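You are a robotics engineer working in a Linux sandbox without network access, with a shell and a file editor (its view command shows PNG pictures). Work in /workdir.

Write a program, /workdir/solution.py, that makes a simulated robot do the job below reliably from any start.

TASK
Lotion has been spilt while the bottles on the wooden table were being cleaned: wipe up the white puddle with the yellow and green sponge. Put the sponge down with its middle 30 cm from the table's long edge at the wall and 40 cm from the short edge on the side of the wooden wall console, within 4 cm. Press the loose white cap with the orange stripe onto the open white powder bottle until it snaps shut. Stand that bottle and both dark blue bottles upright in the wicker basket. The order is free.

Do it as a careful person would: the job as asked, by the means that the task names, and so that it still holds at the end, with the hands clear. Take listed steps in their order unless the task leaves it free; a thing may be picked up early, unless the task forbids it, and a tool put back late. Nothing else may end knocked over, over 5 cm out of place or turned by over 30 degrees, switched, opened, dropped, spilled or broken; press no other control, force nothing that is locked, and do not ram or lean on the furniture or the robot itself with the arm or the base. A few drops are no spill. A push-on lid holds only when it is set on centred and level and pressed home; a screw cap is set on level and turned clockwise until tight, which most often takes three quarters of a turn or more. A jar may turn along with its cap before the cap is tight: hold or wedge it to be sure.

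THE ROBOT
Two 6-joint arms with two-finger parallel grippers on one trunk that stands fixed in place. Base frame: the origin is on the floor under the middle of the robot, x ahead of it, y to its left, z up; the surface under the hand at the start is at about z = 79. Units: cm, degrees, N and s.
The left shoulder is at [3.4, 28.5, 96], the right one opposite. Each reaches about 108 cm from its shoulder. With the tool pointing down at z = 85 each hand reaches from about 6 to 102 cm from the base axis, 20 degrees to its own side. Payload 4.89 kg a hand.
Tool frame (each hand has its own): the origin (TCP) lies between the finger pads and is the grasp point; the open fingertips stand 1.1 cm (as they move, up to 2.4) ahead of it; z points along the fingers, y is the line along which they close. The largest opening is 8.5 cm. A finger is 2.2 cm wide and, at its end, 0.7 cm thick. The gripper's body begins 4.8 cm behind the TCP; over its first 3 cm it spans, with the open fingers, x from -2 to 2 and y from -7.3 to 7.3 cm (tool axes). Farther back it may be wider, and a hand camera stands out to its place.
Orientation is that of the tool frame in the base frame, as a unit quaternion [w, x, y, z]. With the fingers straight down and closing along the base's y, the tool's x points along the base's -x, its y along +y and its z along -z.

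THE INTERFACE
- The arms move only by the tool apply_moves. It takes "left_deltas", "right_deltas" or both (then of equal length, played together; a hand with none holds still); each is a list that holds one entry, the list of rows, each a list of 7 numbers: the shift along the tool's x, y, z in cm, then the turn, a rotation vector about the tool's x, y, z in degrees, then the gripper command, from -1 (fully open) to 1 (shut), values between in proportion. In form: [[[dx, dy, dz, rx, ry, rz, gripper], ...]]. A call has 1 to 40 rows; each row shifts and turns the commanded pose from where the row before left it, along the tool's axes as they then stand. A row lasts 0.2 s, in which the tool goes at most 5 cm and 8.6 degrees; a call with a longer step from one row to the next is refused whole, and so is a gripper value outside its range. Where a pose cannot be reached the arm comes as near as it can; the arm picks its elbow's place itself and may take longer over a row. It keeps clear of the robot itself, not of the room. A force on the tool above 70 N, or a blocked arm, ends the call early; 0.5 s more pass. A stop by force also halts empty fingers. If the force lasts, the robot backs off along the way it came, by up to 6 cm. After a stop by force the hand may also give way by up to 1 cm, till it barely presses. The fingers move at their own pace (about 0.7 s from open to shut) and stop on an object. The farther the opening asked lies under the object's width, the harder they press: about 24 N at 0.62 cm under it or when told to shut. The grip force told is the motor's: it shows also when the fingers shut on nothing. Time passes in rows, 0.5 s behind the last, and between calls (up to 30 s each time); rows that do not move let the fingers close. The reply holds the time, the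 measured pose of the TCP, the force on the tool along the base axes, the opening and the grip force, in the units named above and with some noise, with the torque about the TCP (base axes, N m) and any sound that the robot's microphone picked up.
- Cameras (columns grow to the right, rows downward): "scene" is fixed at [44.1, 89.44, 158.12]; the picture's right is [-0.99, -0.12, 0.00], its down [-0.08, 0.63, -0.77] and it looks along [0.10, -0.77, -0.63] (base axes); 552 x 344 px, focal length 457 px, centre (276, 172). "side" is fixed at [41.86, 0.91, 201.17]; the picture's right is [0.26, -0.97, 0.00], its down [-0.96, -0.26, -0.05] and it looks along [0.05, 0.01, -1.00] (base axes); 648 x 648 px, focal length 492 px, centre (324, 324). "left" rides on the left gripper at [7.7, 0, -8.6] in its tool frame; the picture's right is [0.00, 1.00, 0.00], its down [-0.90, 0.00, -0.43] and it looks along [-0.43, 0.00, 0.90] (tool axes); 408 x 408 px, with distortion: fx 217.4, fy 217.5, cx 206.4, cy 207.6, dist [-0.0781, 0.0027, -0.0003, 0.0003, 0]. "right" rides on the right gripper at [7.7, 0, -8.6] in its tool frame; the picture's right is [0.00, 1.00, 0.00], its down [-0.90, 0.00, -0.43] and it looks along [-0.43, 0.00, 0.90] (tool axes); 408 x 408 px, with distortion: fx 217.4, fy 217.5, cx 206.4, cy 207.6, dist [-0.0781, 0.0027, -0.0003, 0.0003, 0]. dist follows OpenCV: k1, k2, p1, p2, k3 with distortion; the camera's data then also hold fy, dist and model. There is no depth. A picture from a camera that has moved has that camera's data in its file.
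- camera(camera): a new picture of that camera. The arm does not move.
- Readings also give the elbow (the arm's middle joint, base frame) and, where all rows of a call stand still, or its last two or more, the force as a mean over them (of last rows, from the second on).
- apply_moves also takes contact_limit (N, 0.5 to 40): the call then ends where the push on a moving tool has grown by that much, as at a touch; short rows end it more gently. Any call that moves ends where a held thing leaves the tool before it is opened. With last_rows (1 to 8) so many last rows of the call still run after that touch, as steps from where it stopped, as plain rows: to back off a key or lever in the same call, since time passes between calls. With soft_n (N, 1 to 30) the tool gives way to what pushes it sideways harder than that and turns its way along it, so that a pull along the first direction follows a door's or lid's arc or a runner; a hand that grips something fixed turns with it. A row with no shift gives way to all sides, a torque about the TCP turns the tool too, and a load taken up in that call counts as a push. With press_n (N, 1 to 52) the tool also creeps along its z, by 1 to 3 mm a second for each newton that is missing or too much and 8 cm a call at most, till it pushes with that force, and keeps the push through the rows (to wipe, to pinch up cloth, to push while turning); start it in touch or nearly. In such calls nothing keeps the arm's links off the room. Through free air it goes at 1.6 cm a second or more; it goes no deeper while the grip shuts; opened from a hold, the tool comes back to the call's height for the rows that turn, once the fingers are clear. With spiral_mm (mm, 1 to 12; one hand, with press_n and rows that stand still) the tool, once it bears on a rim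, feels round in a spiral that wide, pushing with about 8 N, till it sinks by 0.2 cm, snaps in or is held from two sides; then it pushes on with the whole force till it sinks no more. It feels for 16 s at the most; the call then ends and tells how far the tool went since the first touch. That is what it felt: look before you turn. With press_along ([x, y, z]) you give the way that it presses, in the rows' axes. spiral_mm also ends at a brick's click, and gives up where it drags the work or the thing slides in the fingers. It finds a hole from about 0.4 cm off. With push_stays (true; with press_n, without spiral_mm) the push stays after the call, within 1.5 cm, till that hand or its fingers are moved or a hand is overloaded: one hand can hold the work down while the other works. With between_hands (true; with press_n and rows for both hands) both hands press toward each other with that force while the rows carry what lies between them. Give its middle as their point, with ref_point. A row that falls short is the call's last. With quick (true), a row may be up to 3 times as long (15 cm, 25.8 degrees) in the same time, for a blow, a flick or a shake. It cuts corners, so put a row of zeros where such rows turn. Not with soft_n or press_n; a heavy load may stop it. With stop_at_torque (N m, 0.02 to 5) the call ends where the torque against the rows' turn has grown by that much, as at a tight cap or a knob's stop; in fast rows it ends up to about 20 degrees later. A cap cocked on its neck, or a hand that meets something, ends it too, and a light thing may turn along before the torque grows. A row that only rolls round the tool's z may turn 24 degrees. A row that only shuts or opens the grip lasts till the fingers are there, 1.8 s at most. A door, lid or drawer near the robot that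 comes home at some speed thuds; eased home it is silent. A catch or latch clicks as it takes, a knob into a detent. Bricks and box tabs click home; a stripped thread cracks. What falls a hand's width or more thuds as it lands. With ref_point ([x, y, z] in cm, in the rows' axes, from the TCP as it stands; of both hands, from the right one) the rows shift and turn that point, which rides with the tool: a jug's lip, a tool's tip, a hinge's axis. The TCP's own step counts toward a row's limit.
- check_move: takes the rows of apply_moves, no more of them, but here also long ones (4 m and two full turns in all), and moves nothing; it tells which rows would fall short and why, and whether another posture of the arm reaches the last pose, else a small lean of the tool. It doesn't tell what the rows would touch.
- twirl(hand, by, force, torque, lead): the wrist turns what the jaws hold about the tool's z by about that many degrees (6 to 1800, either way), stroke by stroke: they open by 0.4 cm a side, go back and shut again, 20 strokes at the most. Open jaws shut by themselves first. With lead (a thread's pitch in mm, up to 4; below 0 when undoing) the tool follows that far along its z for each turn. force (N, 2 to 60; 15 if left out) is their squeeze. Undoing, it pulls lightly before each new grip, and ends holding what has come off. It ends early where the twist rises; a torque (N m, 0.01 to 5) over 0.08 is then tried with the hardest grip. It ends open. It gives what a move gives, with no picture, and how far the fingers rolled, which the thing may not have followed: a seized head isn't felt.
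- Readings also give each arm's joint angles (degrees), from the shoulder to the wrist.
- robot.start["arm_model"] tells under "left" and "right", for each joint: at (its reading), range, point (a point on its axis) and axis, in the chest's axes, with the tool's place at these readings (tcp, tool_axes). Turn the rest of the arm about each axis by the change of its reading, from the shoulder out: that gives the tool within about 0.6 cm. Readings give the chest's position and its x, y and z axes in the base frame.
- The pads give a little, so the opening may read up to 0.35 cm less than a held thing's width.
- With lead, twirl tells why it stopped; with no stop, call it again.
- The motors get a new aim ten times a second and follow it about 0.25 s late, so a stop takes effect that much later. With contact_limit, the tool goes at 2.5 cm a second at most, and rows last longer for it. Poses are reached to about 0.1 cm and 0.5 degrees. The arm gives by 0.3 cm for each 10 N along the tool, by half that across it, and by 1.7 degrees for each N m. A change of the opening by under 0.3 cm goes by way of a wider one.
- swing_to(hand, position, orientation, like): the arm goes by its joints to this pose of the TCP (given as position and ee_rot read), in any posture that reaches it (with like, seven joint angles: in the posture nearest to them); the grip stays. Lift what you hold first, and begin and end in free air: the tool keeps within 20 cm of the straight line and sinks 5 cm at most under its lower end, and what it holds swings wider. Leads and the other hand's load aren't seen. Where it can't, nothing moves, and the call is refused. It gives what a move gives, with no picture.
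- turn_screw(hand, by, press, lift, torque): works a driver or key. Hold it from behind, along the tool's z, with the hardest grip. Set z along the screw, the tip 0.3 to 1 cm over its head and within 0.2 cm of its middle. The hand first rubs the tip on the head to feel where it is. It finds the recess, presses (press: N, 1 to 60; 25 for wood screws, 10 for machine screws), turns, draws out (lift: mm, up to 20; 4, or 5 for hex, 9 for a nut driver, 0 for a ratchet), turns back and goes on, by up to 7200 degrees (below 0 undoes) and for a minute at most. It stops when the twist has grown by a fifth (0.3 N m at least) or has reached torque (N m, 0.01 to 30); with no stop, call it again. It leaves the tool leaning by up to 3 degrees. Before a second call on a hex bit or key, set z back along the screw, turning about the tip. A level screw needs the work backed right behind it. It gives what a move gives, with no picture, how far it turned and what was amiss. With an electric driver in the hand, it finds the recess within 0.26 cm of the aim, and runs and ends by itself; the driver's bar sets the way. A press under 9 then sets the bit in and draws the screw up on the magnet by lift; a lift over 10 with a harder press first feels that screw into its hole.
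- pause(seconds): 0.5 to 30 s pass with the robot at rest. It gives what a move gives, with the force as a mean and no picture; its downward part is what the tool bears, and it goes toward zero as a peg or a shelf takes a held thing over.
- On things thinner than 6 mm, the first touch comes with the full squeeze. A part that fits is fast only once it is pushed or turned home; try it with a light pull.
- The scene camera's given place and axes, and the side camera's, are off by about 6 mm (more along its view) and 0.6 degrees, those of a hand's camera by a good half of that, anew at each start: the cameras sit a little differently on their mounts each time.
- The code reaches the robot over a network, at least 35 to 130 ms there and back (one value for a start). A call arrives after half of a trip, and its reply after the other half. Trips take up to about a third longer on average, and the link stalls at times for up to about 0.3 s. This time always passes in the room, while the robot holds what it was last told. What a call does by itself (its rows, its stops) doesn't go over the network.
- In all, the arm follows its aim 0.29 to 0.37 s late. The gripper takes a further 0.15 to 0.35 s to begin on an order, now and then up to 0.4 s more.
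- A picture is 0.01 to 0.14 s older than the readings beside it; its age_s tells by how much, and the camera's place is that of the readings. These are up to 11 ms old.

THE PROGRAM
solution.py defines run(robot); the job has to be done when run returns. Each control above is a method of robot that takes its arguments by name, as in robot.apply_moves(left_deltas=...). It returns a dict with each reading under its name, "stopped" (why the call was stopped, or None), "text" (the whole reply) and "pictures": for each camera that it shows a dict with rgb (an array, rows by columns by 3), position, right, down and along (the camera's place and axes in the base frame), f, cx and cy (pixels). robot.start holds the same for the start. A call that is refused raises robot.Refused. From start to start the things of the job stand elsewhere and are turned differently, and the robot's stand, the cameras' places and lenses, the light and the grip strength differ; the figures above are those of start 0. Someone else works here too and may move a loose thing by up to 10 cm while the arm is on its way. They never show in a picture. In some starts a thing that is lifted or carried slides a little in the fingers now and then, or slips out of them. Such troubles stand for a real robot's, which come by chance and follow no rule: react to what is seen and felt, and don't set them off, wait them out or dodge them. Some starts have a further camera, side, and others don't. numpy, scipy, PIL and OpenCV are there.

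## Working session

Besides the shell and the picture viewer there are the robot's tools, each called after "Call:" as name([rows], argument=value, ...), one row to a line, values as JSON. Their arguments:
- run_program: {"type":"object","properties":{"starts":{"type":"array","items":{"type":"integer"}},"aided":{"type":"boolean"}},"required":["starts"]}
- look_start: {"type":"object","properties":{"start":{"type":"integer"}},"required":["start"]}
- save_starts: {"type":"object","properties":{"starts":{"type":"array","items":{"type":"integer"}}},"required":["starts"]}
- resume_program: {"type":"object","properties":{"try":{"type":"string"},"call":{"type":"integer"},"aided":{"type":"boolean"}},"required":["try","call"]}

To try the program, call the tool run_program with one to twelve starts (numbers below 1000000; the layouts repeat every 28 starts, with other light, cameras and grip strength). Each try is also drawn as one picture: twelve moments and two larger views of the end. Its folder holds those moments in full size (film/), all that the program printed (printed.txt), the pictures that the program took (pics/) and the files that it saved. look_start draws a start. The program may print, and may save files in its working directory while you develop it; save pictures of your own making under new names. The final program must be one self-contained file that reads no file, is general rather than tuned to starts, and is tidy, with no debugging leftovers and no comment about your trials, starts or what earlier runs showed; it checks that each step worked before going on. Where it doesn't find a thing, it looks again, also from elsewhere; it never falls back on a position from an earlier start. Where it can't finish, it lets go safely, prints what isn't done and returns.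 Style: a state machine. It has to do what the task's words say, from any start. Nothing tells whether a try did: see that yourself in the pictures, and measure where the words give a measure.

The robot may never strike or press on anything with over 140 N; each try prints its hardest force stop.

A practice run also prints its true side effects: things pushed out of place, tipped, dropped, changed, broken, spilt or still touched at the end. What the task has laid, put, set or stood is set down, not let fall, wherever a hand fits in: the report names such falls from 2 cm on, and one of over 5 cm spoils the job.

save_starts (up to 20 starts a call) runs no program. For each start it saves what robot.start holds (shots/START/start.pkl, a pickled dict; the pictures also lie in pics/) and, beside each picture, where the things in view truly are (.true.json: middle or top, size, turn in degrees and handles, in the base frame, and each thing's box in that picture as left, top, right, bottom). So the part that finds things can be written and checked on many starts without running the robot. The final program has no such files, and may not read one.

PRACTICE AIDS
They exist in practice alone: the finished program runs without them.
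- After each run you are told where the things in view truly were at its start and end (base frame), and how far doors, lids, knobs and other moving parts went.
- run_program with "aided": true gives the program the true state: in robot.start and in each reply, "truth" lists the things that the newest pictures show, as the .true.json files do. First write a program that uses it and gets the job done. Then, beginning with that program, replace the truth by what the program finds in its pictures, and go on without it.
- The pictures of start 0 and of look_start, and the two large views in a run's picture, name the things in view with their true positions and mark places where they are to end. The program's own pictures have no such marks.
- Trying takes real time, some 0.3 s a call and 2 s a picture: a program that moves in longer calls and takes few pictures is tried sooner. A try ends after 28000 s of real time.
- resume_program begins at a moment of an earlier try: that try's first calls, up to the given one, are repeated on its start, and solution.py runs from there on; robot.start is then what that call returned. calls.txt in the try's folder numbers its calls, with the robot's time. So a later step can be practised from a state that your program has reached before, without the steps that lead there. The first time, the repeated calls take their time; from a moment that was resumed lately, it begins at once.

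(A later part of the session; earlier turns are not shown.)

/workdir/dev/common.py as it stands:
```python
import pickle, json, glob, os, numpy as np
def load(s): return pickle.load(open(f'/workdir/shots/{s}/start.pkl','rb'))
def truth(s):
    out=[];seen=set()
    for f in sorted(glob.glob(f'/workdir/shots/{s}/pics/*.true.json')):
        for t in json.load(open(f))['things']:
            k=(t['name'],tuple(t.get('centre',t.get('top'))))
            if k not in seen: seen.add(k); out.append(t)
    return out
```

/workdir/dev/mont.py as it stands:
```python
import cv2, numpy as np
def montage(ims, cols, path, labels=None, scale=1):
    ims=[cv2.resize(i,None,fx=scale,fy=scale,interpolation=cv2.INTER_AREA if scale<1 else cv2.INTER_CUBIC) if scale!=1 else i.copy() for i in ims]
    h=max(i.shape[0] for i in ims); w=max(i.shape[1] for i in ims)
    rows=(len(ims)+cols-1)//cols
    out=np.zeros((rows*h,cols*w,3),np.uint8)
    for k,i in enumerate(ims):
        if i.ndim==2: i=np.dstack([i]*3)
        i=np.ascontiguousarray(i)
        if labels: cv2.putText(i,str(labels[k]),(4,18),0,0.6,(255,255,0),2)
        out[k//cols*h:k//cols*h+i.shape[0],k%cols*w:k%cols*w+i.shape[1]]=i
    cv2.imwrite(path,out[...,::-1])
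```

Call:
run_program(starts=[58,59,60,62,65,66], aided=true)

```text
start 58: the program ran to its end; ended at 16 s after 16 calls; force stops 0; side effects: sponge was laid on the spill, not wiped over it; picture: runs/009_start58/film.png
truly, at the start (base frame, cm): sponge middle [30.6, -13.7, 80.6]; wooden table top [60.0, 10.0, 79.0], turned -90.0 degrees; powder bottle middle [74.7, -3.3, 86.3], turned 113.0 degrees; wicker basket middle [40.0, 12.3, 84.5], turned -25.0 degrees; lotion bottle middle [81.2, 9.1, 88.4], turned -66.0 degrees; lotion bottle middle [87.7, -26.7, 88.4], turned 131.0 degrees; bottle cap middle [81.2, 9.1, 97.5], turned -66.0 degrees; wet wipe middle [45.1, -44.5, 82.6], its own corners [[39.1, -41.8, 81.6], [51.2, -43.3, 81.6], [51.6, -39.7, 82.7], [40.4, -40.7, 83.1]], 47% lying open
truly, at the end (base frame, cm): sponge middle [30.6, -13.7, 80.6]; wooden table top [60.0, 10.0, 79.0], turned -90.0 degrees; powder bottle middle [74.7, -3.3, 86.3], turned 113.0 degrees; wicker basket middle [40.0, 12.3, 84.5], turned -25.0 degrees; lotion bottle middle [81.2, 9.1, 88.4], turned -66.0 degrees; lotion bottle middle [87.7, -26.7, 88.4], turned 131.0 degrees; bottle cap middle [87.7, -26.7, 97.5], turned 131.0 degrees; bottle cap middle [81.2, 9.1, 97.5], turned -66.0 degrees; bottle cap middle [67.0, 7.0, 81.0], turned -90.0 degrees; flip lid middle [88.5, 25.2, 96.9], turned to -0.0 degrees (shut 0.0, open 150.0); face cloth middle [64.1, 65.9, 79.3], its own corners [[47.8, 80.9, 79.4], [49.1, 50.7, 79.4], [79.5, 51.5, 79.3], [78.1, 81.6, 79.6]], 100% lying open
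truly, parts that move: flip lid turns from 0 (shut) to 150 (open) degrees: -0 at the start, -0 to -0 on the way, -0 at the end; wipes lid turns from 0 (shut) to 172 (open) degrees: 163.2 at the start, 163.2 to 163.2 on the way, 163.2 at the end

start 59: the program ran to its end; ended at 16 s after 16 calls; force stops 0; side effects: sponge was laid on the spill, not wiped over it; picture: runs/009_start59/film.png
truly, at the start (base frame, cm): sponge middle [36.7, 7.1, 80.6]; wooden table top [60.0, 15.0, 79.0], turned -90.0 degrees; powder bottle middle [92.8, 21.3, 86.3], turned 26.0 degrees; wicker basket middle [34.9, 33.8, 84.5], turned 101.0 degrees; lotion bottle middle [96.1, 34.4, 88.4], turned -76.0 degrees; lotion bottle middle [95.0, -14.7, 88.4], turned -161.0 degrees; bottle cap middle [67.0, 12.0, 81.0], turned -90.0 degrees; flip lid middle [83.5, 38.8, 96.9], turned to -0.0 degrees (shut 0.0, open 150.0); nail brush middle [70.0, 47.0, 80.7], turned -20.0 degrees; lotion bottle middle [83.5, 38.8, 87.7], turned -90.0 degrees
truly, at the end (base frame, cm): sponge middle [36.7, 7.1, 80.6]; wooden table top [60.0, 15.0, 79.0], turned -90.0 degrees; powder bottle middle [92.8, 21.3, 86.3], turned 26.0 degrees; wicker basket middle [34.9, 33.8, 84.5], turned 101.0 degrees; lotion bottle middle [96.1, 34.4, 88.4], turned -76.0 degrees; lotion bottle middle [95.0, -14.7, 88.4], turned -161.0 degrees; bottle cap middle [95.0, -14.7, 97.5], turned -161.0 degrees; flip lid middle [83.5, 38.8, 96.9], turned to -0.0 degrees (shut 0.0, open 150.0); nail brush middle [70.0, 47.0, 80.7], turned -20.0 degrees; bottle cap middle [67.0, 12.0, 81.0], turned -90.0 degrees
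truly, parts that move: flip lid turns from 0 (shut) to 150 (open) degrees: -0 at the start, -0 to -0 on the way, -0 at the end; wipes lid turns from 0 (shut) to 172 (open) degrees: 163.2 at the start, 163.2 to 163.2 on the way, 163.2 at the end

start 60: the program ran to its end; ended at 15 s after 16 calls; force stops 0; side effects: sponge was laid on the spill, not wiped over it; picture: runs/009_start60/film.png
truly, at the start (base frame, cm): sponge middle [41.5, -25.8, 80.6]; wooden table top [65.0, 10.0, 79.0], turned -90.0 degrees; powder bottle middle [99.9, -11.1, 86.3], turned 179.0 degrees; wicker basket middle [46.6, 10.5, 84.5], turned -168.0 degrees; lotion bottle middle [102.1, 6.4, 88.4], turned -90.0 degrees; lotion bottle middle [87.3, -22.2, 88.4], turned 47.0 degrees; wet wipe middle [50.1, -44.5, 82.6], its own corners [[44.1, -41.8, 81.6], [56.2, -43.3, 81.6], [56.6, -39.7, 82.7], [45.4, -40.7, 83.1]], 47% lying open; bottle cap middle [87.3, -22.2, 97.5], turned 47.0 degrees
truly, at the end (base frame, cm): sponge middle [41.5, -25.8, 80.6]; wooden table top [65.0, 10.0, 79.0], turned -90.0 degrees; powder bottle middle [99.9, -11.1, 86.3], turned 179.0 degrees; wicker basket middle [46.6, 10.5, 84.5], turned -168.0 degrees; lotion bottle middle [102.1, 6.4, 88.4], turned -90.0 degrees; lotion bottle middle [87.3, -22.2, 88.4], turned 47.0 degrees; bottle cap middle [87.3, -22.2, 97.5], turned 47.0 degrees; bottle cap middle [102.1, 6.4, 97.5], turned -90.0 degrees; flip lid middle [88.5, 18.3, 96.9], turned to -0.0 degrees (shut 0.0, open 150.0); bottle cap middle [72.0, 7.0, 81.0], turned -90.0 degrees; lotion bottle middle [88.5, 18.3, 87.7], turned -90.0 degrees
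truly, parts that move: flip lid turns from 0 (shut) to 150 (open) degrees: -0 at the start, -0 to -0 on the way, -0 at the end; wipes lid turns from 0 (shut) to 172 (open) degrees: 163.2 at the start, 163.2 to 163.2 on the way, 163.2 at the end

start 62: the program ran to its end; ended at 15 s after 16 calls; force stops 0; side effects: sponge was laid on the spill, not wiped over it; picture: runs/009_start62/film.png
truly, at the start (base frame, cm): sponge middle [39.4, -13.9, 80.6]; wooden table top [65.0, 10.0, 79.0], turned -90.0 degrees; powder bottle middle [93.0, -7.2, 86.3], turned -9.0 degrees; wicker basket middle [47.4, 31.2, 84.5], turned 12.0 degrees; lotion bottle middle [79.6, -8.7, 88.4], turned -126.0 degrees; lotion bottle middle [87.3, 1.4, 88.4], turned 123.0 degrees; wet wipe middle [50.1, -44.5, 82.6], its own corners [[44.1, -41.8, 81.6], [56.2, -43.2, 81.6], [56.6, -39.7, 82.7], [45.4, -40.7, 83.1]], 47% lying open; wet wipe middle [49.8, -44.8, 81.5], its own corners [[43.5, -45.0, 81.6], [55.8, -46.7, 81.7], [55.2, -51.5, 81.5], [42.9, -50.1, 81.5]], 66% lying open; bottle cap middle [79.6, -8.7, 97.5], turned -125.0 degrees; wet wipe middle [49.6, -46.8, 81.5], its own corners [[43.5, -45.0, 81.6], [55.9, -46.5, 81.6], [56.4, -41.6, 81.4], [44.1, -40.0, 81.4]], 67% lying open; wet wipes pack middle [49.7, -45.8, 81.2], turned -7.0 degrees; wipes lid middle [48.9, -52.1, 84.5], turned to 163.2 degrees (shut 0.0, open 172.0); bottle cap middle [72.0, 7.0, 81.0], turned -90.0 degrees; nail brush middle [75.0, 42.0, 80.7], turned -20.0 degrees; bottle cap middle [87.3, 1.4, 97.5], turned 123.0 degrees
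truly, at the end (base frame, cm): sponge middle [39.4, -13.9, 80.6]; wooden table top [65.0, 10.0, 79.0], turned -90.0 degrees; powder bottle middle [93.0, -7.2, 86.3], turned -9.0 degrees; wicker basket middle [47.4, 31.2, 84.5], turned 12.0 degrees; lotion bottle middle [79.6, -8.7, 88.4], turned -126.0 degrees; lotion bottle middle [87.3, 1.4, 88.4], turned 123.0 degrees; bottle cap middle [79.6, -8.7, 97.5], turned -125.0 degrees; bottle cap middle [87.3, 1.4, 97.5], turned 123.0 degrees; bottle cap middle [72.0, 7.0, 81.0], turned -90.0 degrees
truly, parts that move: wipes lid turns from 0 (shut) to 172 (open) degrees: 163.2 at the start, 163.2 to 163.2 on the way, 163.2 at the end; flip lid turns from 0 (shut) to 150 (open) degrees: -0 at the start, -0 to -0 on the way, -0 at the end

start 65: the program ran to its end; ended at 15 s after 16 calls; force stops 0; side effects: sponge was laid on the spill, not wiped over it; picture: runs/009_start65/film.png
truly, at the start (base frame, cm): sponge middle [30.3, -13.1, 80.6]; wooden table top [65.0, 15.0, 79.0], turned -90.0 degrees; powder bottle middle [100.5, -11.2, 86.3], turned -31.0 degrees; wicker basket middle [34.5, 16.1, 84.5], turned 85.0 degrees; lotion bottle middle [85.8, -11.6, 88.4], turned 58.0 degrees; lotion bottle middle [77.5, -31.8, 88.4], turned -57.0 degrees; bottle cap middle [77.5, -31.8, 97.5], turned -57.0 degrees; wet wipe middle [50.1, -39.5, 82.6], its own corners [[44.1, -36.8, 81.6], [56.2, -38.3, 81.6], [56.6, -34.7, 82.7], [45.4, -35.7, 83.1]], 47% lying open; bottle cap middle [85.8, -11.6, 97.5], turned 58.0 degrees; wet wipe middle [49.8, -39.8, 81.5], its own corners [[43.5, -40.0, 81.6], [55.8, -41.7, 81.7], [55.2, -46.5, 81.5], [42.9, -45.1, 81.5]], 66% lying open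; wipes lid middle [48.9, -47.1, 84.5], turned to 163.2 degrees (shut 0.0, open 172.0); wet wipe middle [49.6, -41.8, 81.5], its own corners [[43.5, -40.0, 81.6], [55.8, -41.5, 81.6], [56.4, -36.6, 81.4], [44.1, -35.0, 81.4]], 67% lying open; wet wipes pack middle [49.7, -40.8, 81.2], turned -7.0 degrees
truly, at the end (base frame, cm): sponge middle [30.3, -13.1, 80.6]; wooden table top [65.0, 15.0, 79.0], turned -90.0 degrees; powder bottle middle [100.5, -11.2, 86.3], turned -31.0 degrees; wicker basket middle [34.5, 16.1, 84.5], turned 85.0 degrees; lotion bottle middle [85.8, -11.6, 88.4], turned 58.0 degrees; lotion bottle middle [77.5, -31.8, 88.4], turned -57.0 degrees; bottle cap middle [85.8, -11.6, 97.5], turned 58.0 degrees; bottle cap middle [77.5, -31.8, 97.5], turned -57.0 degrees; bottle cap middle [72.0, 12.0, 81.0], turned -90.0 degrees; flip lid middle [88.5, 23.9, 96.9], turned to -0.0 degrees (shut 0.0, open 150.0)
truly, parts that move: wipes lid turns from 0 (shut) to 172 (open) degrees: 163.2 at the start, 163.2 to 163.2 on the way, 163.2 at the end; flip lid turns from 0 (shut) to 150 (open) degrees: -0 at the start, -0 to -0 on the way, -0 at the end

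start 66: the program ran to its end; ended at 16 s after 16 calls; force stops 0; side effects: sponge was laid on the spill, not wiped over it; picture: runs/009_start66/film.png
truly, at the start (base frame, cm): sponge middle [32.6, -23.7, 80.6]; wooden table top [65.0, 10.0, 79.0], turned -90.0 degrees; powder bottle middle [63.2, 11.1, 86.3], turned -141.0 degrees; wicker basket middle [37.6, 11.9, 84.5], turned -85.0 degrees; lotion bottle middle [92.0, 9.9, 88.4], turned 73.0 degrees; lotion bottle middle [75.3, -14.8, 88.4], turned 73.0 degrees; bottle cap middle [75.3, -14.8, 97.5], turned 73.0 degrees; flip lid middle [79.8, 25.2, 96.9], turned to -0.0 degrees (shut 0.0, open 150.0); wet wipe middle [50.1, -44.5, 82.6], its own corners [[44.1, -41.8, 81.6], [56.2, -43.3, 81.6], [56.6, -39.7, 82.7], [45.4, -40.7, 83.1]], 47% lying open; lotion bottle middle [79.8, 25.2, 87.7], turned -90.0 degrees; bottle cap middle [72.0, 7.0, 81.0], turned -90.0 degrees; wet wipe middle [49.6, -46.8, 81.5], its own corners [[43.5, -45.0, 81.6], [55.8, -46.5, 81.6], [56.4, -41.6, 81.4], [44.1, -40.0, 81.4]], 67% lying open; wipes lid middle [48.9, -52.1, 84.5], turned to 163.2 degrees (shut 0.0, open 172.0); wet wipes pack middle [49.7, -45.8, 81.2], turned -7.0 degrees; bottle cap middle [92.0, 9.9, 97.5], turned 73.0 degrees
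truly, at the end (base frame, cm): sponge middle [32.6, -23.7, 80.6]; wooden table top [65.0, 10.0, 79.0], turned -90.0 degrees; powder bottle middle [63.2, 11.1, 86.3], turned -141.0 degrees; wicker basket middle [37.6, 11.9, 84.5], turned -85.0 degrees; lotion bottle middle [92.0, 9.9, 88.4], turned 73.0 degrees; lotion bottle middle [75.3, -14.8, 88.4], turned 73.0 degrees; bottle cap middle [75.3, -14.8, 97.5], turned 73.0 degrees; bottle cap middle [92.0, 9.9, 97.5], turned 73.0 degrees; bottle cap middle [72.0, 7.0, 81.0], turned -90.0 degrees; flip lid middle [79.8, 25.2, 96.9], turned to -0.0 degrees (shut 0.0, open 150.0)
truly, parts that move: flip lid turns from 0 (shut) to 150 (open) degrees: -0 at the start, -0 to -0 on the way, -0 at the end; wipes lid turns from 0 (shut) to 172 (open) degrees: 163.2 at the start, 163.2 to 163.2 on the way, 163.2 at the end; spray bottle trigger turns from 0 (shut) to 20 (open) degrees: -0 at the start, -0 to -0 on the way, -0 at the end
```

```bash
ls /workdir/runs; ls -la --time-style=full-iso /workdir/runs/*/pics.pkl
```

```text
003_start0
004_start8
005_start36
006_start36
007_start36
008_start36
009_start58
009_start59
009_start60
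009_start62
009_start65
009_start66
-rw-r--r-- 1 agent agent 13581024 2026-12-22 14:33:13.850782694 +0000 /workdir/runs/004_start8/pics.pkl
-rw-r--r-- 1 agent agent 14586487 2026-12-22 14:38:42.270798395 +0000 /workdir/runs/005_start36/pics.pkl
-rw-r--r-- 1 agent agent  1509064 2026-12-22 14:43:22.885299251 +0000 /workdir/runs/006_start36/pics.pkl
-rw-r--r-- 1 agent agent  7539683 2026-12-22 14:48:04.658825280 +0000 /workdir/runs/007_start36/pics.pkl
-rw-r--r-- 1 agent agent  6538824 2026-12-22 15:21:55.806922382 +0000 /workdir/runs/008_start36/pics.pkl
-rw-r--r-- 1 agent agent  5597431 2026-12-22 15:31:52.694950917 +0000 /workdir/runs/009_start58/pics.pkl
-rw-r--r-- 1 agent agent  5595991 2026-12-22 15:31:48.378950710 +0000 /workdir/runs/009_start59/pics.pkl
-rw-r--r-- 1 agent agent  5596284 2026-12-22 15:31:49.254965743 +0000 /workdir/runs/009_start60/pics.pkl
-rw-r--r-- 1 agent agent  5595123 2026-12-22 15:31:50.816349460 +0000 /workdir/runs/009_start62/pics.pkl
-rw-r--r-- 1 agent agent  5595889 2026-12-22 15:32:32.974952842 +0000 /workdir/runs/009_start65/pics.pkl
-rw-r--r-- 1 agent agent  5597047 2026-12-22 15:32:34.394952910 +0000 /workdir/runs/009_start66/pics.pkl
```

```bash
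cd /workdir; python3 -c "
import sys,pickle; sys.path.insert(0,'dev')
from mont import *
P=pickle.load(open('runs/009_start60/pics.pkl','rb'))[:10]+pickle.load(open('runs/009_start59/pics.pkl','rb'))[:10]
montage([p['rgb'] for p in P],5,'dev/m1.png',[str(i%10)+p['cam'] for i,p in enumerate(P)],0.9)
"
```

```text
(no output)
```

View /workdir/dev/m1.png

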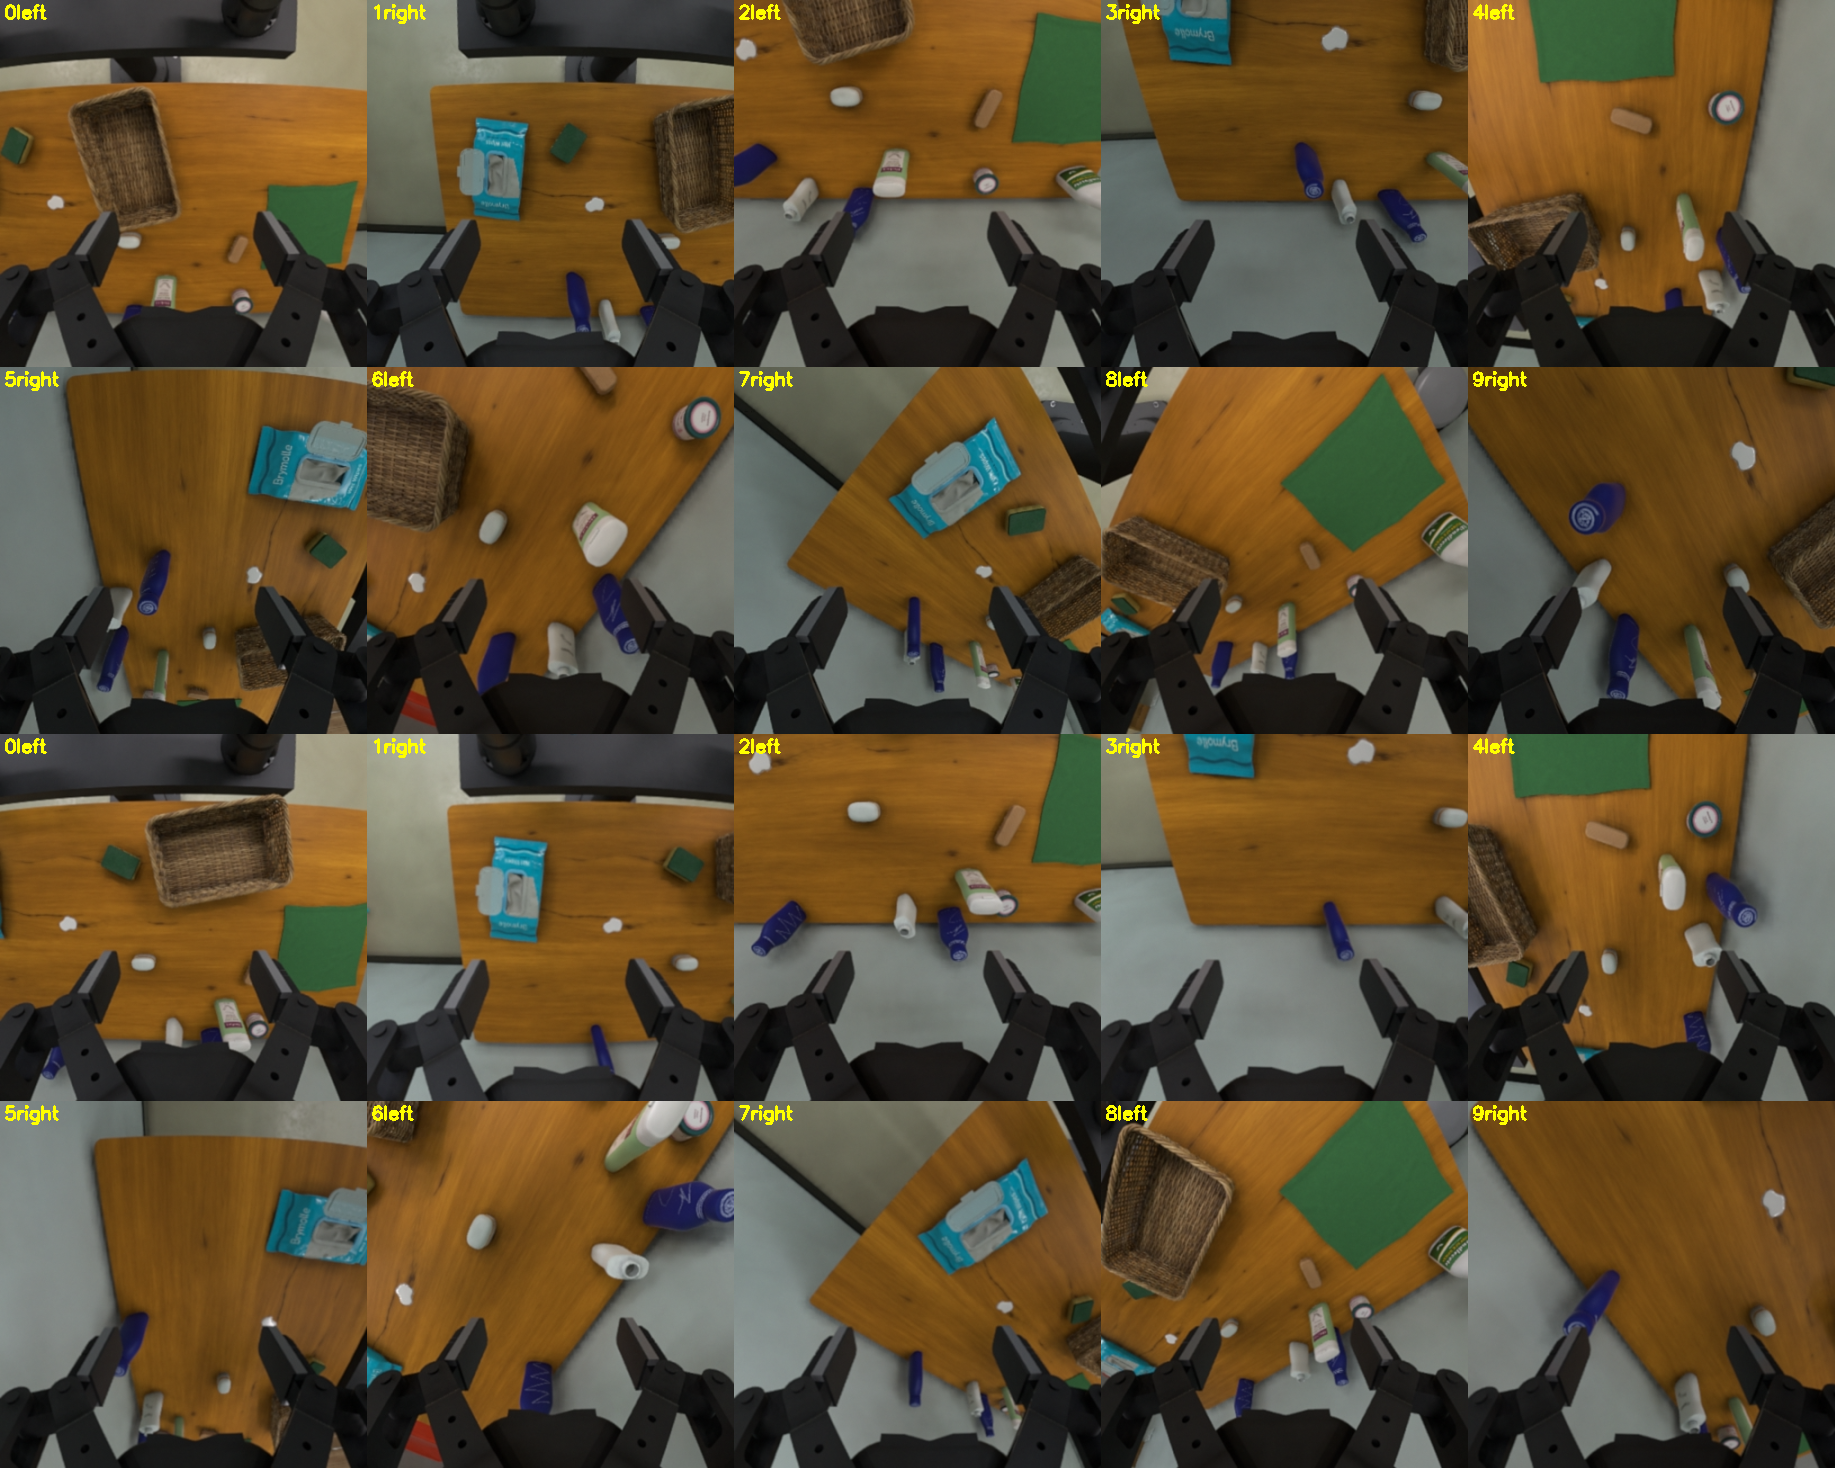

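```bash
mkdir -p /workdir/dev/src; cd /workdir; cat > dev/src/10_head.py <<'E'
"""Wipe up the lotion, cap the powder bottle and stand three bottles in the basket.

The program keeps a model of the table (World), made by fitting known shapes to camera pictures
(Eyes), plans collision-free moves in that model (Planner), plays them (Body) and works through
the job as a state machine (Job). Units are cm, degrees and N; places are in the base frame.
"""
import itertools
from collections import namedtuple

import cv2
import numpy as np
from scipy import ndimage
from scipy.spatial.transform import Rotation

HANDS = ("left", "right")
SIDE = {"left": 1.0, "right": -1.0}
UP = np.array([0.0, 0.0, 1.0])

TABLE_Z = 79.0
TABLE_SIZE = (80.0, 150.0)
BASKET_FLOOR = 0.8
SPONGE_FROM_WALL, SPONGE_FROM_END = 30.0, 40.0


class Trouble(Exception):
    """A step did not go as planned; the state machine looks again and decides anew."""


# ------------------------------------------------------------------ geometry

def wrap(angle, period=360.0):
    return (angle + period / 2) % period - period / 2


def heading(vector):
    return np.degrees(np.arctan2(vector[..., 1], vector[..., 0]))


def flat(angle):
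    """The level unit vector with this heading."""
    return np.array([np.cos(np.radians(angle)), np.sin(np.radians(angle)), 0.0])


def turn(axis, angle):
    """Rotation matrix about x (0), y (1) or z (2); a stack of them for an array of angles."""
    c, s = np.cos(np.radians(angle)), np.sin(np.radians(angle))
    i, j = (axis + 1) % 3, (axis + 2) % 3
    out = np.zeros(np.shape(c) + (3, 3))
    out[..., axis, axis] = 1
    out[..., i, i], out[..., i, j], out[..., j, i], out[..., j, j] = c, -s, s, c
    return out


def frame(rotation, position):
    out = np.zeros(np.shape(rotation)[:-2] + (4, 4))
    out[..., :3, :3], out[..., :3, 3], out[..., 3, 3] = rotation, position, 1
    return out


def inverse(pose):
    return frame(pose[:3, :3].T, -pose[:3, :3].T @ pose[:3, 3])


def apply(pose, points):
    """Points of a frame in the base frame; a stack of frames gives a stack of point sets."""
    return points @ np.swapaxes(pose[..., :3, :3], -1, -2) + pose[..., None, :3, 3]


def shifted(pose, shift):
    return frame(pose[:3, :3], pose[:3, 3] + shift)


def rotation_of(vector):
    return cv2.Rodrigues(np.radians(np.asarray(vector, float)))[0]


def angle_between(a, b):
    return np.degrees(np.arccos(np.clip(a @ b, -1, 1)))


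def tool_pose(position, azimuth, tilt=0.0, roll=0.0):
    """Tool frame with the fingers down, leaning by tilt toward azimuth, the camera behind them."""
    lean = turn(2, azimuth) @ turn(0, roll) @ turn(1, -np.asarray(tilt))
    return frame(lean * [-1, 1, -1], position)


def tool_angles(pose):
    """Azimuth, tilt and roll that tool_pose needs for this orientation."""
    lean = pose[:3, :3] * [-1, 1, -1]
    return np.degrees([np.arctan2(-lean[0, 1], lean[1, 1]), np.arctan2(lean[2, 0], lean[2, 2]),
                       np.arcsin(np.clip(lean[2, 1], -1, 1))])


E
cat > dev/src/20_shapes.py <<'E'
# ------------------------------------------------------------------ the things

def ring(z, a, b, power, count=32):
    """A rounded oblong with half-axes a and b at height z."""
    t = (np.arange(count) + 0.5) * 2 * np.pi / count
    c, s = np.cos(t), np.sin(t)
    r = (np.abs(c) ** power + np.abs(s) ** power) ** (-1 / power)
    return np.stack([a * r * c, b * r * s, np.full(count, z)], 1)


class Shape:
    """A solid made of convex parts, each a stack of sections (z, a, b, power), its foot at z = 0."""

    def __init__(self, name, colour, *parts):
        self.name, self.colour = name, colour
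        self.parts = [np.vstack([ring(*section) for section in part]) for part in parts]
        self.corners = np.vstack(self.parts)
        self.profile = np.array([section for part in parts for section in part], float)
        self.height = self.profile[-1, 0]
        self.half = np.append(self.profile[:, 1:3].max(0), self.height / 2)
        levels = np.linspace(0, self.height, int(self.height / 1.5) + 2)
        self.skin = np.vstack([ring(z, *self.section(z), count=16) for z in levels])
        grid = np.mgrid[-17:17.1, -11:11.1, 0.5:20].reshape(3, -1).T
        self.cells = grid[self.distance(grid) < 0]

    def section(self, z):
        return [np.interp(z, self.profile[:, 0], self.profile[:, k]) for k in (1, 2, 3)]

    def distance(self, points):
        """Roughly the signed distance of points (in the shape's frame) from its surface."""
        x, y, z = np.moveaxis(np.abs(points - [0, 0, self.height / 2]), -1, 0)
        a, b, power = self.section(points[..., 2])
        corner = b * np.minimum(1, (2 / power) ** 0.8)
        u, v = x - a + corner, y - b + corner
        side = np.hypot(np.maximum(u, 0), np.maximum(v, 0)) + np.minimum(np.maximum(u, v), 0) - corner
        end = z - self.height / 2
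        return np.hypot(np.maximum(side, 0), np.maximum(end, 0)) + np.minimum(np.maximum(side, end), 0)


SHOULDER = 13.0
CAP_SECTIONS = [(0, 3.5, 2.04, 2.8), (2.9, 3.5, 2.04, 2.8), (3.5, 3.35, 1.92, 2.8), (3.9, 2.9, 1.6, 2.8),
                (4.1, 2.0, 1.0, 2.8)]
POWDER_PARTS = ([(0, 3.3, 1.8, 2.8), (0.5, 3.6, 2.05, 2.8), (3, 3.65, 2.1, 2.8), (10, 3.3, 1.95, 2.8)],
                [(10, 3.3, 1.95, 2.8), (12.7, 3.5, 2.04, 2.8), (SHOULDER, 3.4, 1.95, 2.8)])

CAP = Shape("cap", "white", CAP_SECTIONS)
POWDER = Shape("powder bottle", "white", *POWDER_PARTS, [(SHOULDER + 0.01, 1.3, 1.3, 2), (14.7, 1.3, 1.3, 2)])
CAPPED = Shape("capped powder bottle", "white", *POWDER_PARTS,
               [(SHOULDER + 0.01 + z, *rest) for z, *rest in CAP_SECTIONS])
BLUE = Shape("blue bottle", "blue",
             [(0, 3.4, 1.85, 2.7), (0.5, 3.75, 2.15, 2.7), (2, 3.85, 2.2, 2.7), (12, 3.85, 2.2, 2.7),
              (13.5, 3.55, 2.18, 2.5), (16, 2.4, 2.05, 2.1)],
             [(16, 2.4, 2.05, 2.1), (17.2, 2.0, 2.0, 2)],
             [(17.2, 2.0, 2.0, 2), (19.4, 2.0, 2.0, 2), (19.6, 1.8, 1.8, 2)])
GREEN = Shape("green bottle", "pale", [(0, 3.3, 1.7, 3), (0.6, 3.65, 1.95, 3), (18.2, 3.65, 1.95, 3),
                                       (18.8, 3.3, 1.7, 3)])
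SPONGE = Shape("sponge", "sponge", [(0, 4.7, 3.2, 9), (3.2, 4.7, 3.2, 9)])
BASKET = Shape("basket", "wicker", [(0, 15.0, 9.0, 9), (10.3, 17.0, 11.0, 9), (11.0, 16.6, 10.6, 9)])
BASKET_WALL = 1.4

# How a thing can rest: the turn that takes it from upright to that way of lying.
RESTS = {"upright": np.eye(3), "flat": turn(0, 90), "edge": turn(1, 90), "inverted": turn(0, 180)}


def resting(shape, x, y, yaw, rest="upright", ground=TABLE_Z):
    """Pose of a shape that rests on the ground with its middle over (x, y)."""
    rotation = turn(2, yaw) @ RESTS[rest]
    middle = rotation[:, 2] * shape.half[2]
    return frame(rotation, [x - middle[0], y - middle[1], ground - (shape.corners @ rotation[2]).min()])


class Thing:
    """A shape at a pose."""

    def __init__(self, shape, pose):
        self.shape, self.pose = shape, pose

    @property
    def middle(self):
        return self.pose[:3, 3] + self.pose[:3, 2] * self.shape.half[2]

    @property
    def yaw(self):
        return heading(self.pose[:3, 0])

    @property
    def lean(self):
        return angle_between(self.pose[:3, 2], UP)

    @property
    def upright(self):
        return self.lean < 12

    def parts(self):
        return [apply(self.pose, part) for part in self.shape.parts]

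    def local(self, points):
        return (points - self.pose[:3, 3]) @ self.pose[:3, :3]

    def distance(self, points):
        local = self.local(points)
        outer = self.shape.distance(local)
        if self.shape is not BASKET:
            return outer
        at_wall = np.minimum(local, [np.inf, np.inf, BASKET.height - 1])
        a, b, _ = BASKET.section(at_wall[..., 2])
        inner = np.minimum(np.minimum(a - np.abs(local[..., 0]), b - np.abs(local[..., 1])),
                           (a + b - 2.2 - np.abs(local[..., 0]) - np.abs(local[..., 1])) / np.sqrt(2))
        above = np.maximum(local[..., 2] - BASKET.height, 0)
        return np.maximum(outer, np.hypot(np.maximum(inner - BASKET_WALL, 0), above) - 1e-3)

    def holds(self, point):
        """Whether the point lies within this thing's outline as seen from above."""
        return bool((np.abs(self.local(point)[:2]) < self.shape.half[:2] - 1.5).all())


E
cat > dev/src/30_arm.py <<'E'
# ------------------------------------------------------------------ the arms

UPPER_ARM, FOREARM, WRIST_OFFSET, WRIST_LINK, TOOL_LENGTH = 42.5, 39.2, 13.4, 10.0, 24.21
JOINT_LOW = np.array([-160, -85, 12, -58, 14, -168])
JOINT_HIGH = np.array([160, 105, 158, 265, 166, 168])
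OPEN = 8.5
CAMERA_IN_TOOL = np.array([7.7, 0.0, -8.6])
CAMERA_SLANT = 25.5


def arm_base(hand):
    return np.array([6.0, 42.0 * SIDE[hand], 96.0])


def solve_arm(hand, poses):
    """Elbow-up inverse kinematics for a stack of tool poses.

    Gives the joint angles, whether they are within reach and range, and the links as
    (start, end, radius). The right arm is the mirror image of the left one.
    """
    mirror = np.array([1, SIDE[hand], 1])
    x, z = poses[:, :3, 0] * mirror, poses[:, :3, 2] * mirror
    wrist = (poses[:, :3, 3] - arm_base(hand)) * mirror - TOOL_LENGTH * z
    radius = np.hypot(wrist[:, 0], wrist[:, 1])
    swing = np.arctan2(wrist[:, 1], wrist[:, 0]) + np.arcsin(np.minimum(WRIST_OFFSET / radius, 1))
    out = np.stack([np.cos(swing), np.sin(swing), 0 * swing], 1)
    across = np.cross(UP, out)
    link = np.cross(z, across)
    link /= np.linalg.norm(link, axis=1, keepdims=True) + 1e-9
    end = wrist - WRIST_LINK * link
    reach = (end * out).sum(1)
    bend = np.arccos(np.clip((reach ** 2 + end[:, 2] ** 2 - UPPER_ARM ** 2 - FOREARM ** 2)
                             / (2 * UPPER_ARM * FOREARM), -1, 1))
    lift = np.arctan2(reach, end[:, 2]) - np.arctan2(FOREARM * np.sin(bend), UPPER_ARM + FOREARM * np.cos(bend))
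    pitch = np.arctan2(-link[:, 2], (link * out).sum(1))
    joints = np.degrees(np.stack([-swing, lift, bend, lift + bend - pitch,
                                  np.arccos(np.clip(-(across * z).sum(1), -1, 1)),
                                  np.arctan2((np.cross(link, x) * z).sum(1), -(link * x).sum(1))], 1))
    good = ((joints > JOINT_LOW) & (joints < JOINT_HIGH)).all(1) & (radius > 19)
    elbow = UPPER_ARM * (out * np.sin(lift)[:, None] + UP * np.cos(lift)[:, None])
    links = [(-13.8 * across, elbow - 13.8 * across, 5.8), (elbow - 15 * across, elbow, 6.2),
             (elbow - 0.7 * across, end + 12.7 * across, 4.6), (end + 15 * across, end, 4.8),
             (end - 2.5 * link, wrist, 4.6), (wrist - 2.5 * z, wrist + 11 * z, 4.4)]
    return joints, good, [(a * mirror + arm_base(hand), b * mirror + arm_base(hand), r) for a, b, r in links]


def link_balls(links):
    """Centres (pose, ball, 3) and radii of balls that fill the links."""
    counts = (10, 3, 10, 4, 4, 4)
    centres = [a[:, None] + (b - a)[:, None] * np.linspace(0, 1, n)[:, None] for (a, b, _), n in zip(links, counts)]
    return np.concatenate(centres, 1), np.repeat([r for _, _, r in links], counts)


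def finger_reach(gap):
    """How far the fingertips stand ahead of the TCP at this opening."""
    return np.interp(gap, [0, 2, 4, 6.4, OPEN], [2.4, 2.35, 2.15, 1.7, 1.1])


def gripper_blocks(gap):
    """The gripper as blocks in the tool frame, each given by two cross-sections (x0, x1, y0, y1, z)."""
    g, tip = gap / 2, finger_reach(gap)
    knuckle = 5.9 + 0.16 * gap
    finger = [((-1.1, 1.1, g, g + 0.8, tip), (-1.1, 1.1, g, g + 1.25, tip - 3.8)),
              ((-1.4, 1.4, g + 0.2, g + 2.3, tip - 3.8), (-1.9, 1.9, g - 0.2, g + 3.0, tip - 5.0)),
              ((-1.9, 1.9, g - 0.2, g + 3.0, tip - 5.0), (-1.9, 1.9, 1.0, knuckle, -8.3))]
    other = [tuple((x0, x1, -y1, -y0, z) for x0, x1, y0, y1, z in block) for block in finger]
    body = [((-1.8, 1.8, -1.8, 1.8, -4.8), (-2, 2, -4.2, 4.2, -7.5)),
            ((-2, 2, -4.2, 4.2, -7.5), (-3.6, 3.6, -3.8, 3.8, -9.6)),
            ((-3.6, 3.6, -3.8, 3.8, -9.6), (-3.6, 3.6, -3.6, 3.6, -14.2)),
            ((-5.8, -3.2, -2.2, 2.2, -7.6), (-5.8, -3.2, -2.2, 2.2, -12.5)),
            ((5.9, 9.2, -1.7, 1.7, -7.7), (4.0, 10.2, -1.7, 1.7, -12.3))]
    return finger + other + body


def block_points(block, counts=(2, 2, 2)):
    """A grid of points on the faces of a block."""
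    u, v, w = (g.ravel() for g in np.meshgrid(*(np.linspace(0, 1, n) for n in counts)))
    x0, x1, y0, y1, z = (np.outer(block[0], 1 - w) + np.outer(block[1], w))
    points = np.stack([x0 + (x1 - x0) * u, y0 + (y1 - y0) * v, z], 1)
    return points[(u % 1 == 0) | (v % 1 == 0) | (w % 1 == 0)]


def gripper_points(gap):
    counts = [(3, 2, 4), (3, 3, 2), (3, 3, 3)] * 2 + [(3, 4, 3), (4, 4, 2), (4, 4, 3), (2, 3, 3), (3, 3, 3)]
    return np.vstack([block_points(block, n) for block, n in zip(gripper_blocks(gap), counts)])


E
cat > dev/src/40_view.py <<'E'
# ------------------------------------------------------------------ pictures

class View:
    """One picture as a pinhole camera sees it, with the robot itself masked out."""

    def __init__(self, name, picture, mount, tools, gaps):
        self.name, self.mount, self.tool = name, mount, tools.get(name)
        self.given = frame(np.array([picture[k] for k in ("right", "down", "along")], float).T, picture["position"])
        self.focal = float(picture["f"])
        self.centre = np.array([picture["cx"], picture["cy"]], float) - 0.5
        rgb = np.ascontiguousarray(picture["rgb"][..., :3])
        inside = np.ones(rgb.shape[:2], np.uint8)
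        if picture.get("dist") is not None:
            border = 20
            lens = np.array([[self.focal, 0, self.centre[0]], [0, picture.get("fy", self.focal), self.centre[1]],
                             [0, 0, 1]])
            self.centre += border
            ideal = np.array([[self.focal, 0, self.centre[0]], [0, self.focal, self.centre[1]], [0, 0, 1]])
            size = (rgb.shape[1] + 2 * border, rgb.shape[0] + 2 * border)
            maps = cv2.initUndistortRectifyMap(lens, np.array(picture["dist"], float), None, ideal, size, cv2.CV_32F)
            rgb = cv2.remap(rgb, *maps, cv2.INTER_CUBIC, borderMode=cv2.BORDER_REPLICATE)
            inside = cv2.remap(inside, *maps, cv2.INTER_NEAREST)
        self.rgb, self.size = rgb, rgb.shape[:2]
        self.open = (inside > 0) & ~self.robot_mask(tools, gaps)
        self.colours = sort_colours(rgb, self.open)

    @property
    def pose(self):
        return self.given @ frame(rotation_of(self.mount[3:]), self.mount[:3])

    def project(self, points):
        """Pixel places and depths of points."""
        pose = self.pose
        local = (points - pose[:3, 3]) @ pose[:3, :3]
        depth = np.maximum(local[..., 2], 0.5)
        return local[..., :2] * (self.focal / depth)[..., None] + self.centre, local[..., 2]

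    def lookup(self, image, points):
        """What an image of this view holds where the points appear; 0 outside of it."""
        pixels, depth = self.project(points)
        return self.at(image, pixels) * (depth > 1)

    def at(self, image, pixels):
        column, row = np.moveaxis(np.rint(np.clip(pixels, -1, 5000)).astype(np.intp), -1, 0)
        inside = (column >= 0) & (column < self.size[1]) & (row >= 0) & (row < self.size[0])
        return image[row * inside, column * inside] * inside

    def on_level(self, pixels, z):
        """Where the rays through these pixels meet the level z."""
        pose = self.pose
        rays = np.append((pixels - self.centre) / self.focal, np.ones(pixels.shape[:-1] + (1,)), -1) @ pose[:3, :3].T
        return pose[:3, 3] + rays * ((z - pose[2, 3]) / np.minimum(rays[..., 2], -1e-3))[..., None]

    def silhouette(self, parts, grow=0):
        """Mask of the convex hulls of these sets of points."""
        mask = np.zeros(self.size, np.uint8)
        for part in parts:
            pixels, depth = self.project(part)
            if depth.max() > 1:
                hull = cv2.convexHull(np.rint(np.clip(pixels, -4000, 4000) * 16).astype(np.int32))
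                cv2.fillConvexPoly(mask, hull, 1, shift=4)
        return grown(mask, grow)

    def robot_mask(self, tools, gaps):
        mask = np.zeros(self.size, np.uint8)
        for hand, tool in tools.items():
            own = hand == self.name
            blocks = gripper_blocks(gaps[hand])[:8 if own else None]
            mask |= self.silhouette([apply(tool, block_points(block)) for block in blocks], 9 if own else 6)
            centres, radii = link_balls(solve_arm(hand, tool[None])[2])
            pixels, depths = self.project(centres[0])
            for pixel, depth, radius in zip(pixels, depths, radii + 1.8):
                if depth > 1.5 * radius and np.abs(pixel).max() < 3000:
                    slant = np.sqrt(1 + ((pixel - self.centre) ** 2).sum() / self.focal ** 2)
                    cv2.circle(mask, tuple(map(int, pixel)), int(self.focal * radius * slant / depth), 1, -1)
        return mask > 0


def grown(mask, pixels):
    """A mask made wider (or narrower, below 0) by that many pixels."""
    if pixels:
        disc = cv2.getStructuringElement(cv2.MORPH_ELLIPSE, (2 * abs(pixels) + 1,) * 2)
        mask = (cv2.dilate if pixels > 0 else cv2.erode)(mask.astype(np.uint8), disc)
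    return mask > 0


E
cat > dev/data.py <<'E'
import sys,glob,pickle,json,numpy as np,cv2,os
sys.path.insert(0,'/workdir/dev')
from common import load,truth
from mont import montage
def source(upto=99):
    return ''.join(open(f).read() for f in sorted(glob.glob('/workdir/dev/src/*.py')) if int(os.path.basename(f)[:2])<=upto)
def tools_of(r):
    from scipy.spatial.transform import Rotation
    T={}
    for h in('left','right'):
        w,x,y,z=r[h+'_ee_rot']; M=np.eye(4); M[:3,:3]=Rotation.from_quat([x,y,z,w]).as_matrix(); M[:3,3]=r[h+'_position']; T[h]=M
    return T,{h:r[h+'_finger_gap'] for h in T}
GREENS={}
def layout(s):
    "true things of a layout as (kind,x,y,yaw)"
    s%=28; T=truth(s)+(truth(s+28) if s<12 else [])
    f='/workdir/dev/extra.json'
    if os.path.exists(f): T+=json.load(open(f)).get(str(s),[])
    out={}; tab=[t for t in T if t['name']=='wooden table'][0]['top']
    for t in T:
        k={7.7:'blue',7.4:'green',7.3:'powder',34.0:'basket'}.get(t.get('size',[0])[0])
        if t['name']=='flip lid': k='green'; t=dict(t,yaw=-90)
        if t['name']=='sponge':
            c=np.array(t['corners'])[:,:2]; e=np.roll(c,1,0)-c; e=e[np.argmax(np.hypot(*e.T))]; k='sponge'; t=dict(t,yaw=np.degrees(np.arctan2(e[1],e[0])))
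        if k: out[k,round(t['centre'][0]),round(t['centre'][1])]=(k,*t['centre'][:2],t['yaw'])
    return list(out.values())+[('cap',tab[0]+7,tab[1]-3,-90)],tab
E
cat > dev/t_col.py <<'E'
from data import *
exec(source(40))
def sort_colours(rgb,o): return {}
SH=dict(blue=BLUE,green=GREEN,powder=POWDER,basket=BASKET,sponge=SPONGE,cap=CAP)
rows={}
def add(k,px):
    if len(px)>15: rows.setdefault(k,[]).append(px)
def views():
    for s in range(40):
        st=load(s)
        for c,p in st['pictures'].items(): yield s,View(c,p,np.zeros(6),*tools_of(st))
    for f in glob.glob('/workdir/runs/009*/pics.pkl'):
        for p in pickle.load(open(f,'rb')): yield int(f.split('start')[1].split('/')[0]),View(p['cam'],p,np.zeros(6),*tools_of(p['read']))
ims=[]
for n,(s,v) in enumerate(views()):
    L,tab=layout(s); th=[Thing(SH[k],resting(SH[k],x,y,a)) for k,x,y,a in L]
    im=cv2.GaussianBlur(v.rgb.astype(np.float32),(0,0),0.8)
    ms=[v.silhouette(t.parts()) for t in th]; anym=grown(np.any(ms,0),5)
    box=lambda x0,x1,y0,y1,z=79: v.silhouette([np.array([[x+tab[0],y+tab[1],z] for x in(x0,x1) for y in(y0,y1)])])
    wood=box(-37,37,-42,25)&~anym&v.open&~box(-18,0,-35,-20)
    if wood.sum()<500: continue
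    ref=np.median(im[wood],0)
    f=lambda m:np.c_[im[m],np.full(m.sum(),ref[0]),np.full(m.sum(),ref[1])]
    add('wood',f(wood)[::7])
    add('wall',f(v.silhouette([np.array([[tab[0]+42,y,z] for y in(-50,50) for z in (84,105)])])&~anym&v.open)[::7])
    add('cloth',f(box(-8,15,44,66)&v.open&~anym)[::5]); add('brush',f(box(8,12,31.5,32.5,82.4)&v.open&~anym))
    for i,(t,m) in enumerate(zip(th,ms)):
        o=grown(np.any([x for j,x in enumerate(ms) if j!=i],0),4)
        add(t.shape.name,f(grown(m,-3)&~o&v.open)[::2])
    if n in (0,1,2,3,13,14,160,164):
        o=v.rgb.copy(); o[~v.open]=o[~v.open]//2+np.uint8([60,0,0])
        for m in ms: o[m&~grown(m,-1)]=(255,0,255)
        ims.append(cv2.resize(o,None,fx=448/o.shape[1],fy=448/o.shape[1]))
montage(ims,4,'/workdir/dev/m1.png')
np.set_printoptions(precision=2,suppress=True,linewidth=200)
for k,r in rows.items():
    F=lambda a:np.stack([np.log((a[:,0]+4)/(a[:,1]+4)),np.log((a[:,1]+4)/(a[:,2]+4)),a[:,1]/a[:,4],a[:,2]/a[:,3]],1)
    a=F(np.vstack(r)); m=np.array([np.median(F(x),0) for x in r])
    print(k.ljust(14),' | '.join(n+' '+str(np.percentile(a[:,i],[1,10,50,90,99]))+' m'+str(np.percentile(m[:,i],[1,99])) for i,n in enumerate(['RG','GB','G/g'])))
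pickle.dump(rows,open('/workdir/dev/cols.pkl','wb'))
E
cd dev && time python3 t_col.py
```

```text
wood           RG [0.29 0.35 0.39 0.43 0.47] m[0.32 0.46] | GB [0.64 0.88 1.09 1.21 1.29] m[0.92 1.23] | G/g [0.61 0.84 1.   1.12 1.23] m[1. 1.]
wall           RG [-0.17 -0.11 -0.07 -0.03  0.01] m[-0.13  0.01] | GB [-0.04 -0.03  0.02  0.06  0.11] m[-0.04  0.11] | G/g [1.21 1.47 1.63 1.76 1.89] m[1.33 1.83]
brush          RG [0.18 0.2  0.24 0.29 0.36] m[0.19 0.32] | GB [0.27 0.3  0.36 0.43 0.84] m[0.27 0.68] | G/g [0.8  1.18 1.27 1.35 1.42] m[0.78 1.38]
sponge         RG [-0.63 -0.57 -0.49  0.06  0.31] m[-0.59  0.21] | GB [0.22 0.26 0.32 0.63 0.97] m[0.25 0.85] | G/g [0.46 0.71 0.79 0.85 1.08] m[0.65 0.87]
powder bottle  RG [-0.14 -0.09 -0.02  0.05  0.35] m[-0.11  0.09] | GB [-0.06 -0.02  0.03  0.11  0.95] m[-0.04  0.17] | G/g [0.59 1.14 1.69 2.08 2.28] m[1.03 2.05]
basket         RG [0.11 0.16 0.22 0.29 0.36] m[0.14 0.31] | GB [0.2  0.28 0.37 0.51 0.7 ] m[0.27 0.5 ] | G/g [0.23 0.4  0.72 1.06 1.35] m[0.51 0.89]
blue bottle    RG [-0.2  -0.12  0.01  0.23  0.38] m[-0.13  0.18] | GB [-1.13 -1.05 -0.85 -0.31  0.89] m[-1.09 -0.35] | G/g [0.17 0.24 0.33 0.83 1.35] m[0.2  0.64]
green bottle   RG [-0.22 -0.16 -0.02  0.12  0.4 ] m[-0.17  0.07] | GB [-0.16 -0.03  0.05  0.36  1.06] m[-0.04  0.43] | G/g [0.65 1.09 1.74 2.18 2.42] m[0.92 2.17]
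cap            RG [-0.13 -0.09 -0.04  0.12  0.35] m[-0.12  0.13] | GB [-0.05 -0.03  0.02  0.17  0.95] m[-0.05  0.17] | G/g [0.65 1.13 2.02 2.29 2.48] m[1.05 2.32]
cloth          RG [-0.67 -0.64 -0.6  -0.55 -0.53] m[-0.67 -0.54] | GB [0.38 0.41 0.46 0.52 0.56] m[0.38 0.55] | G/g [1.   1.05 1.13 1.24 1.31] m[1.02 1.25]
real	0m5.605s
user	0m5.342s
sys	0m0.678s
```

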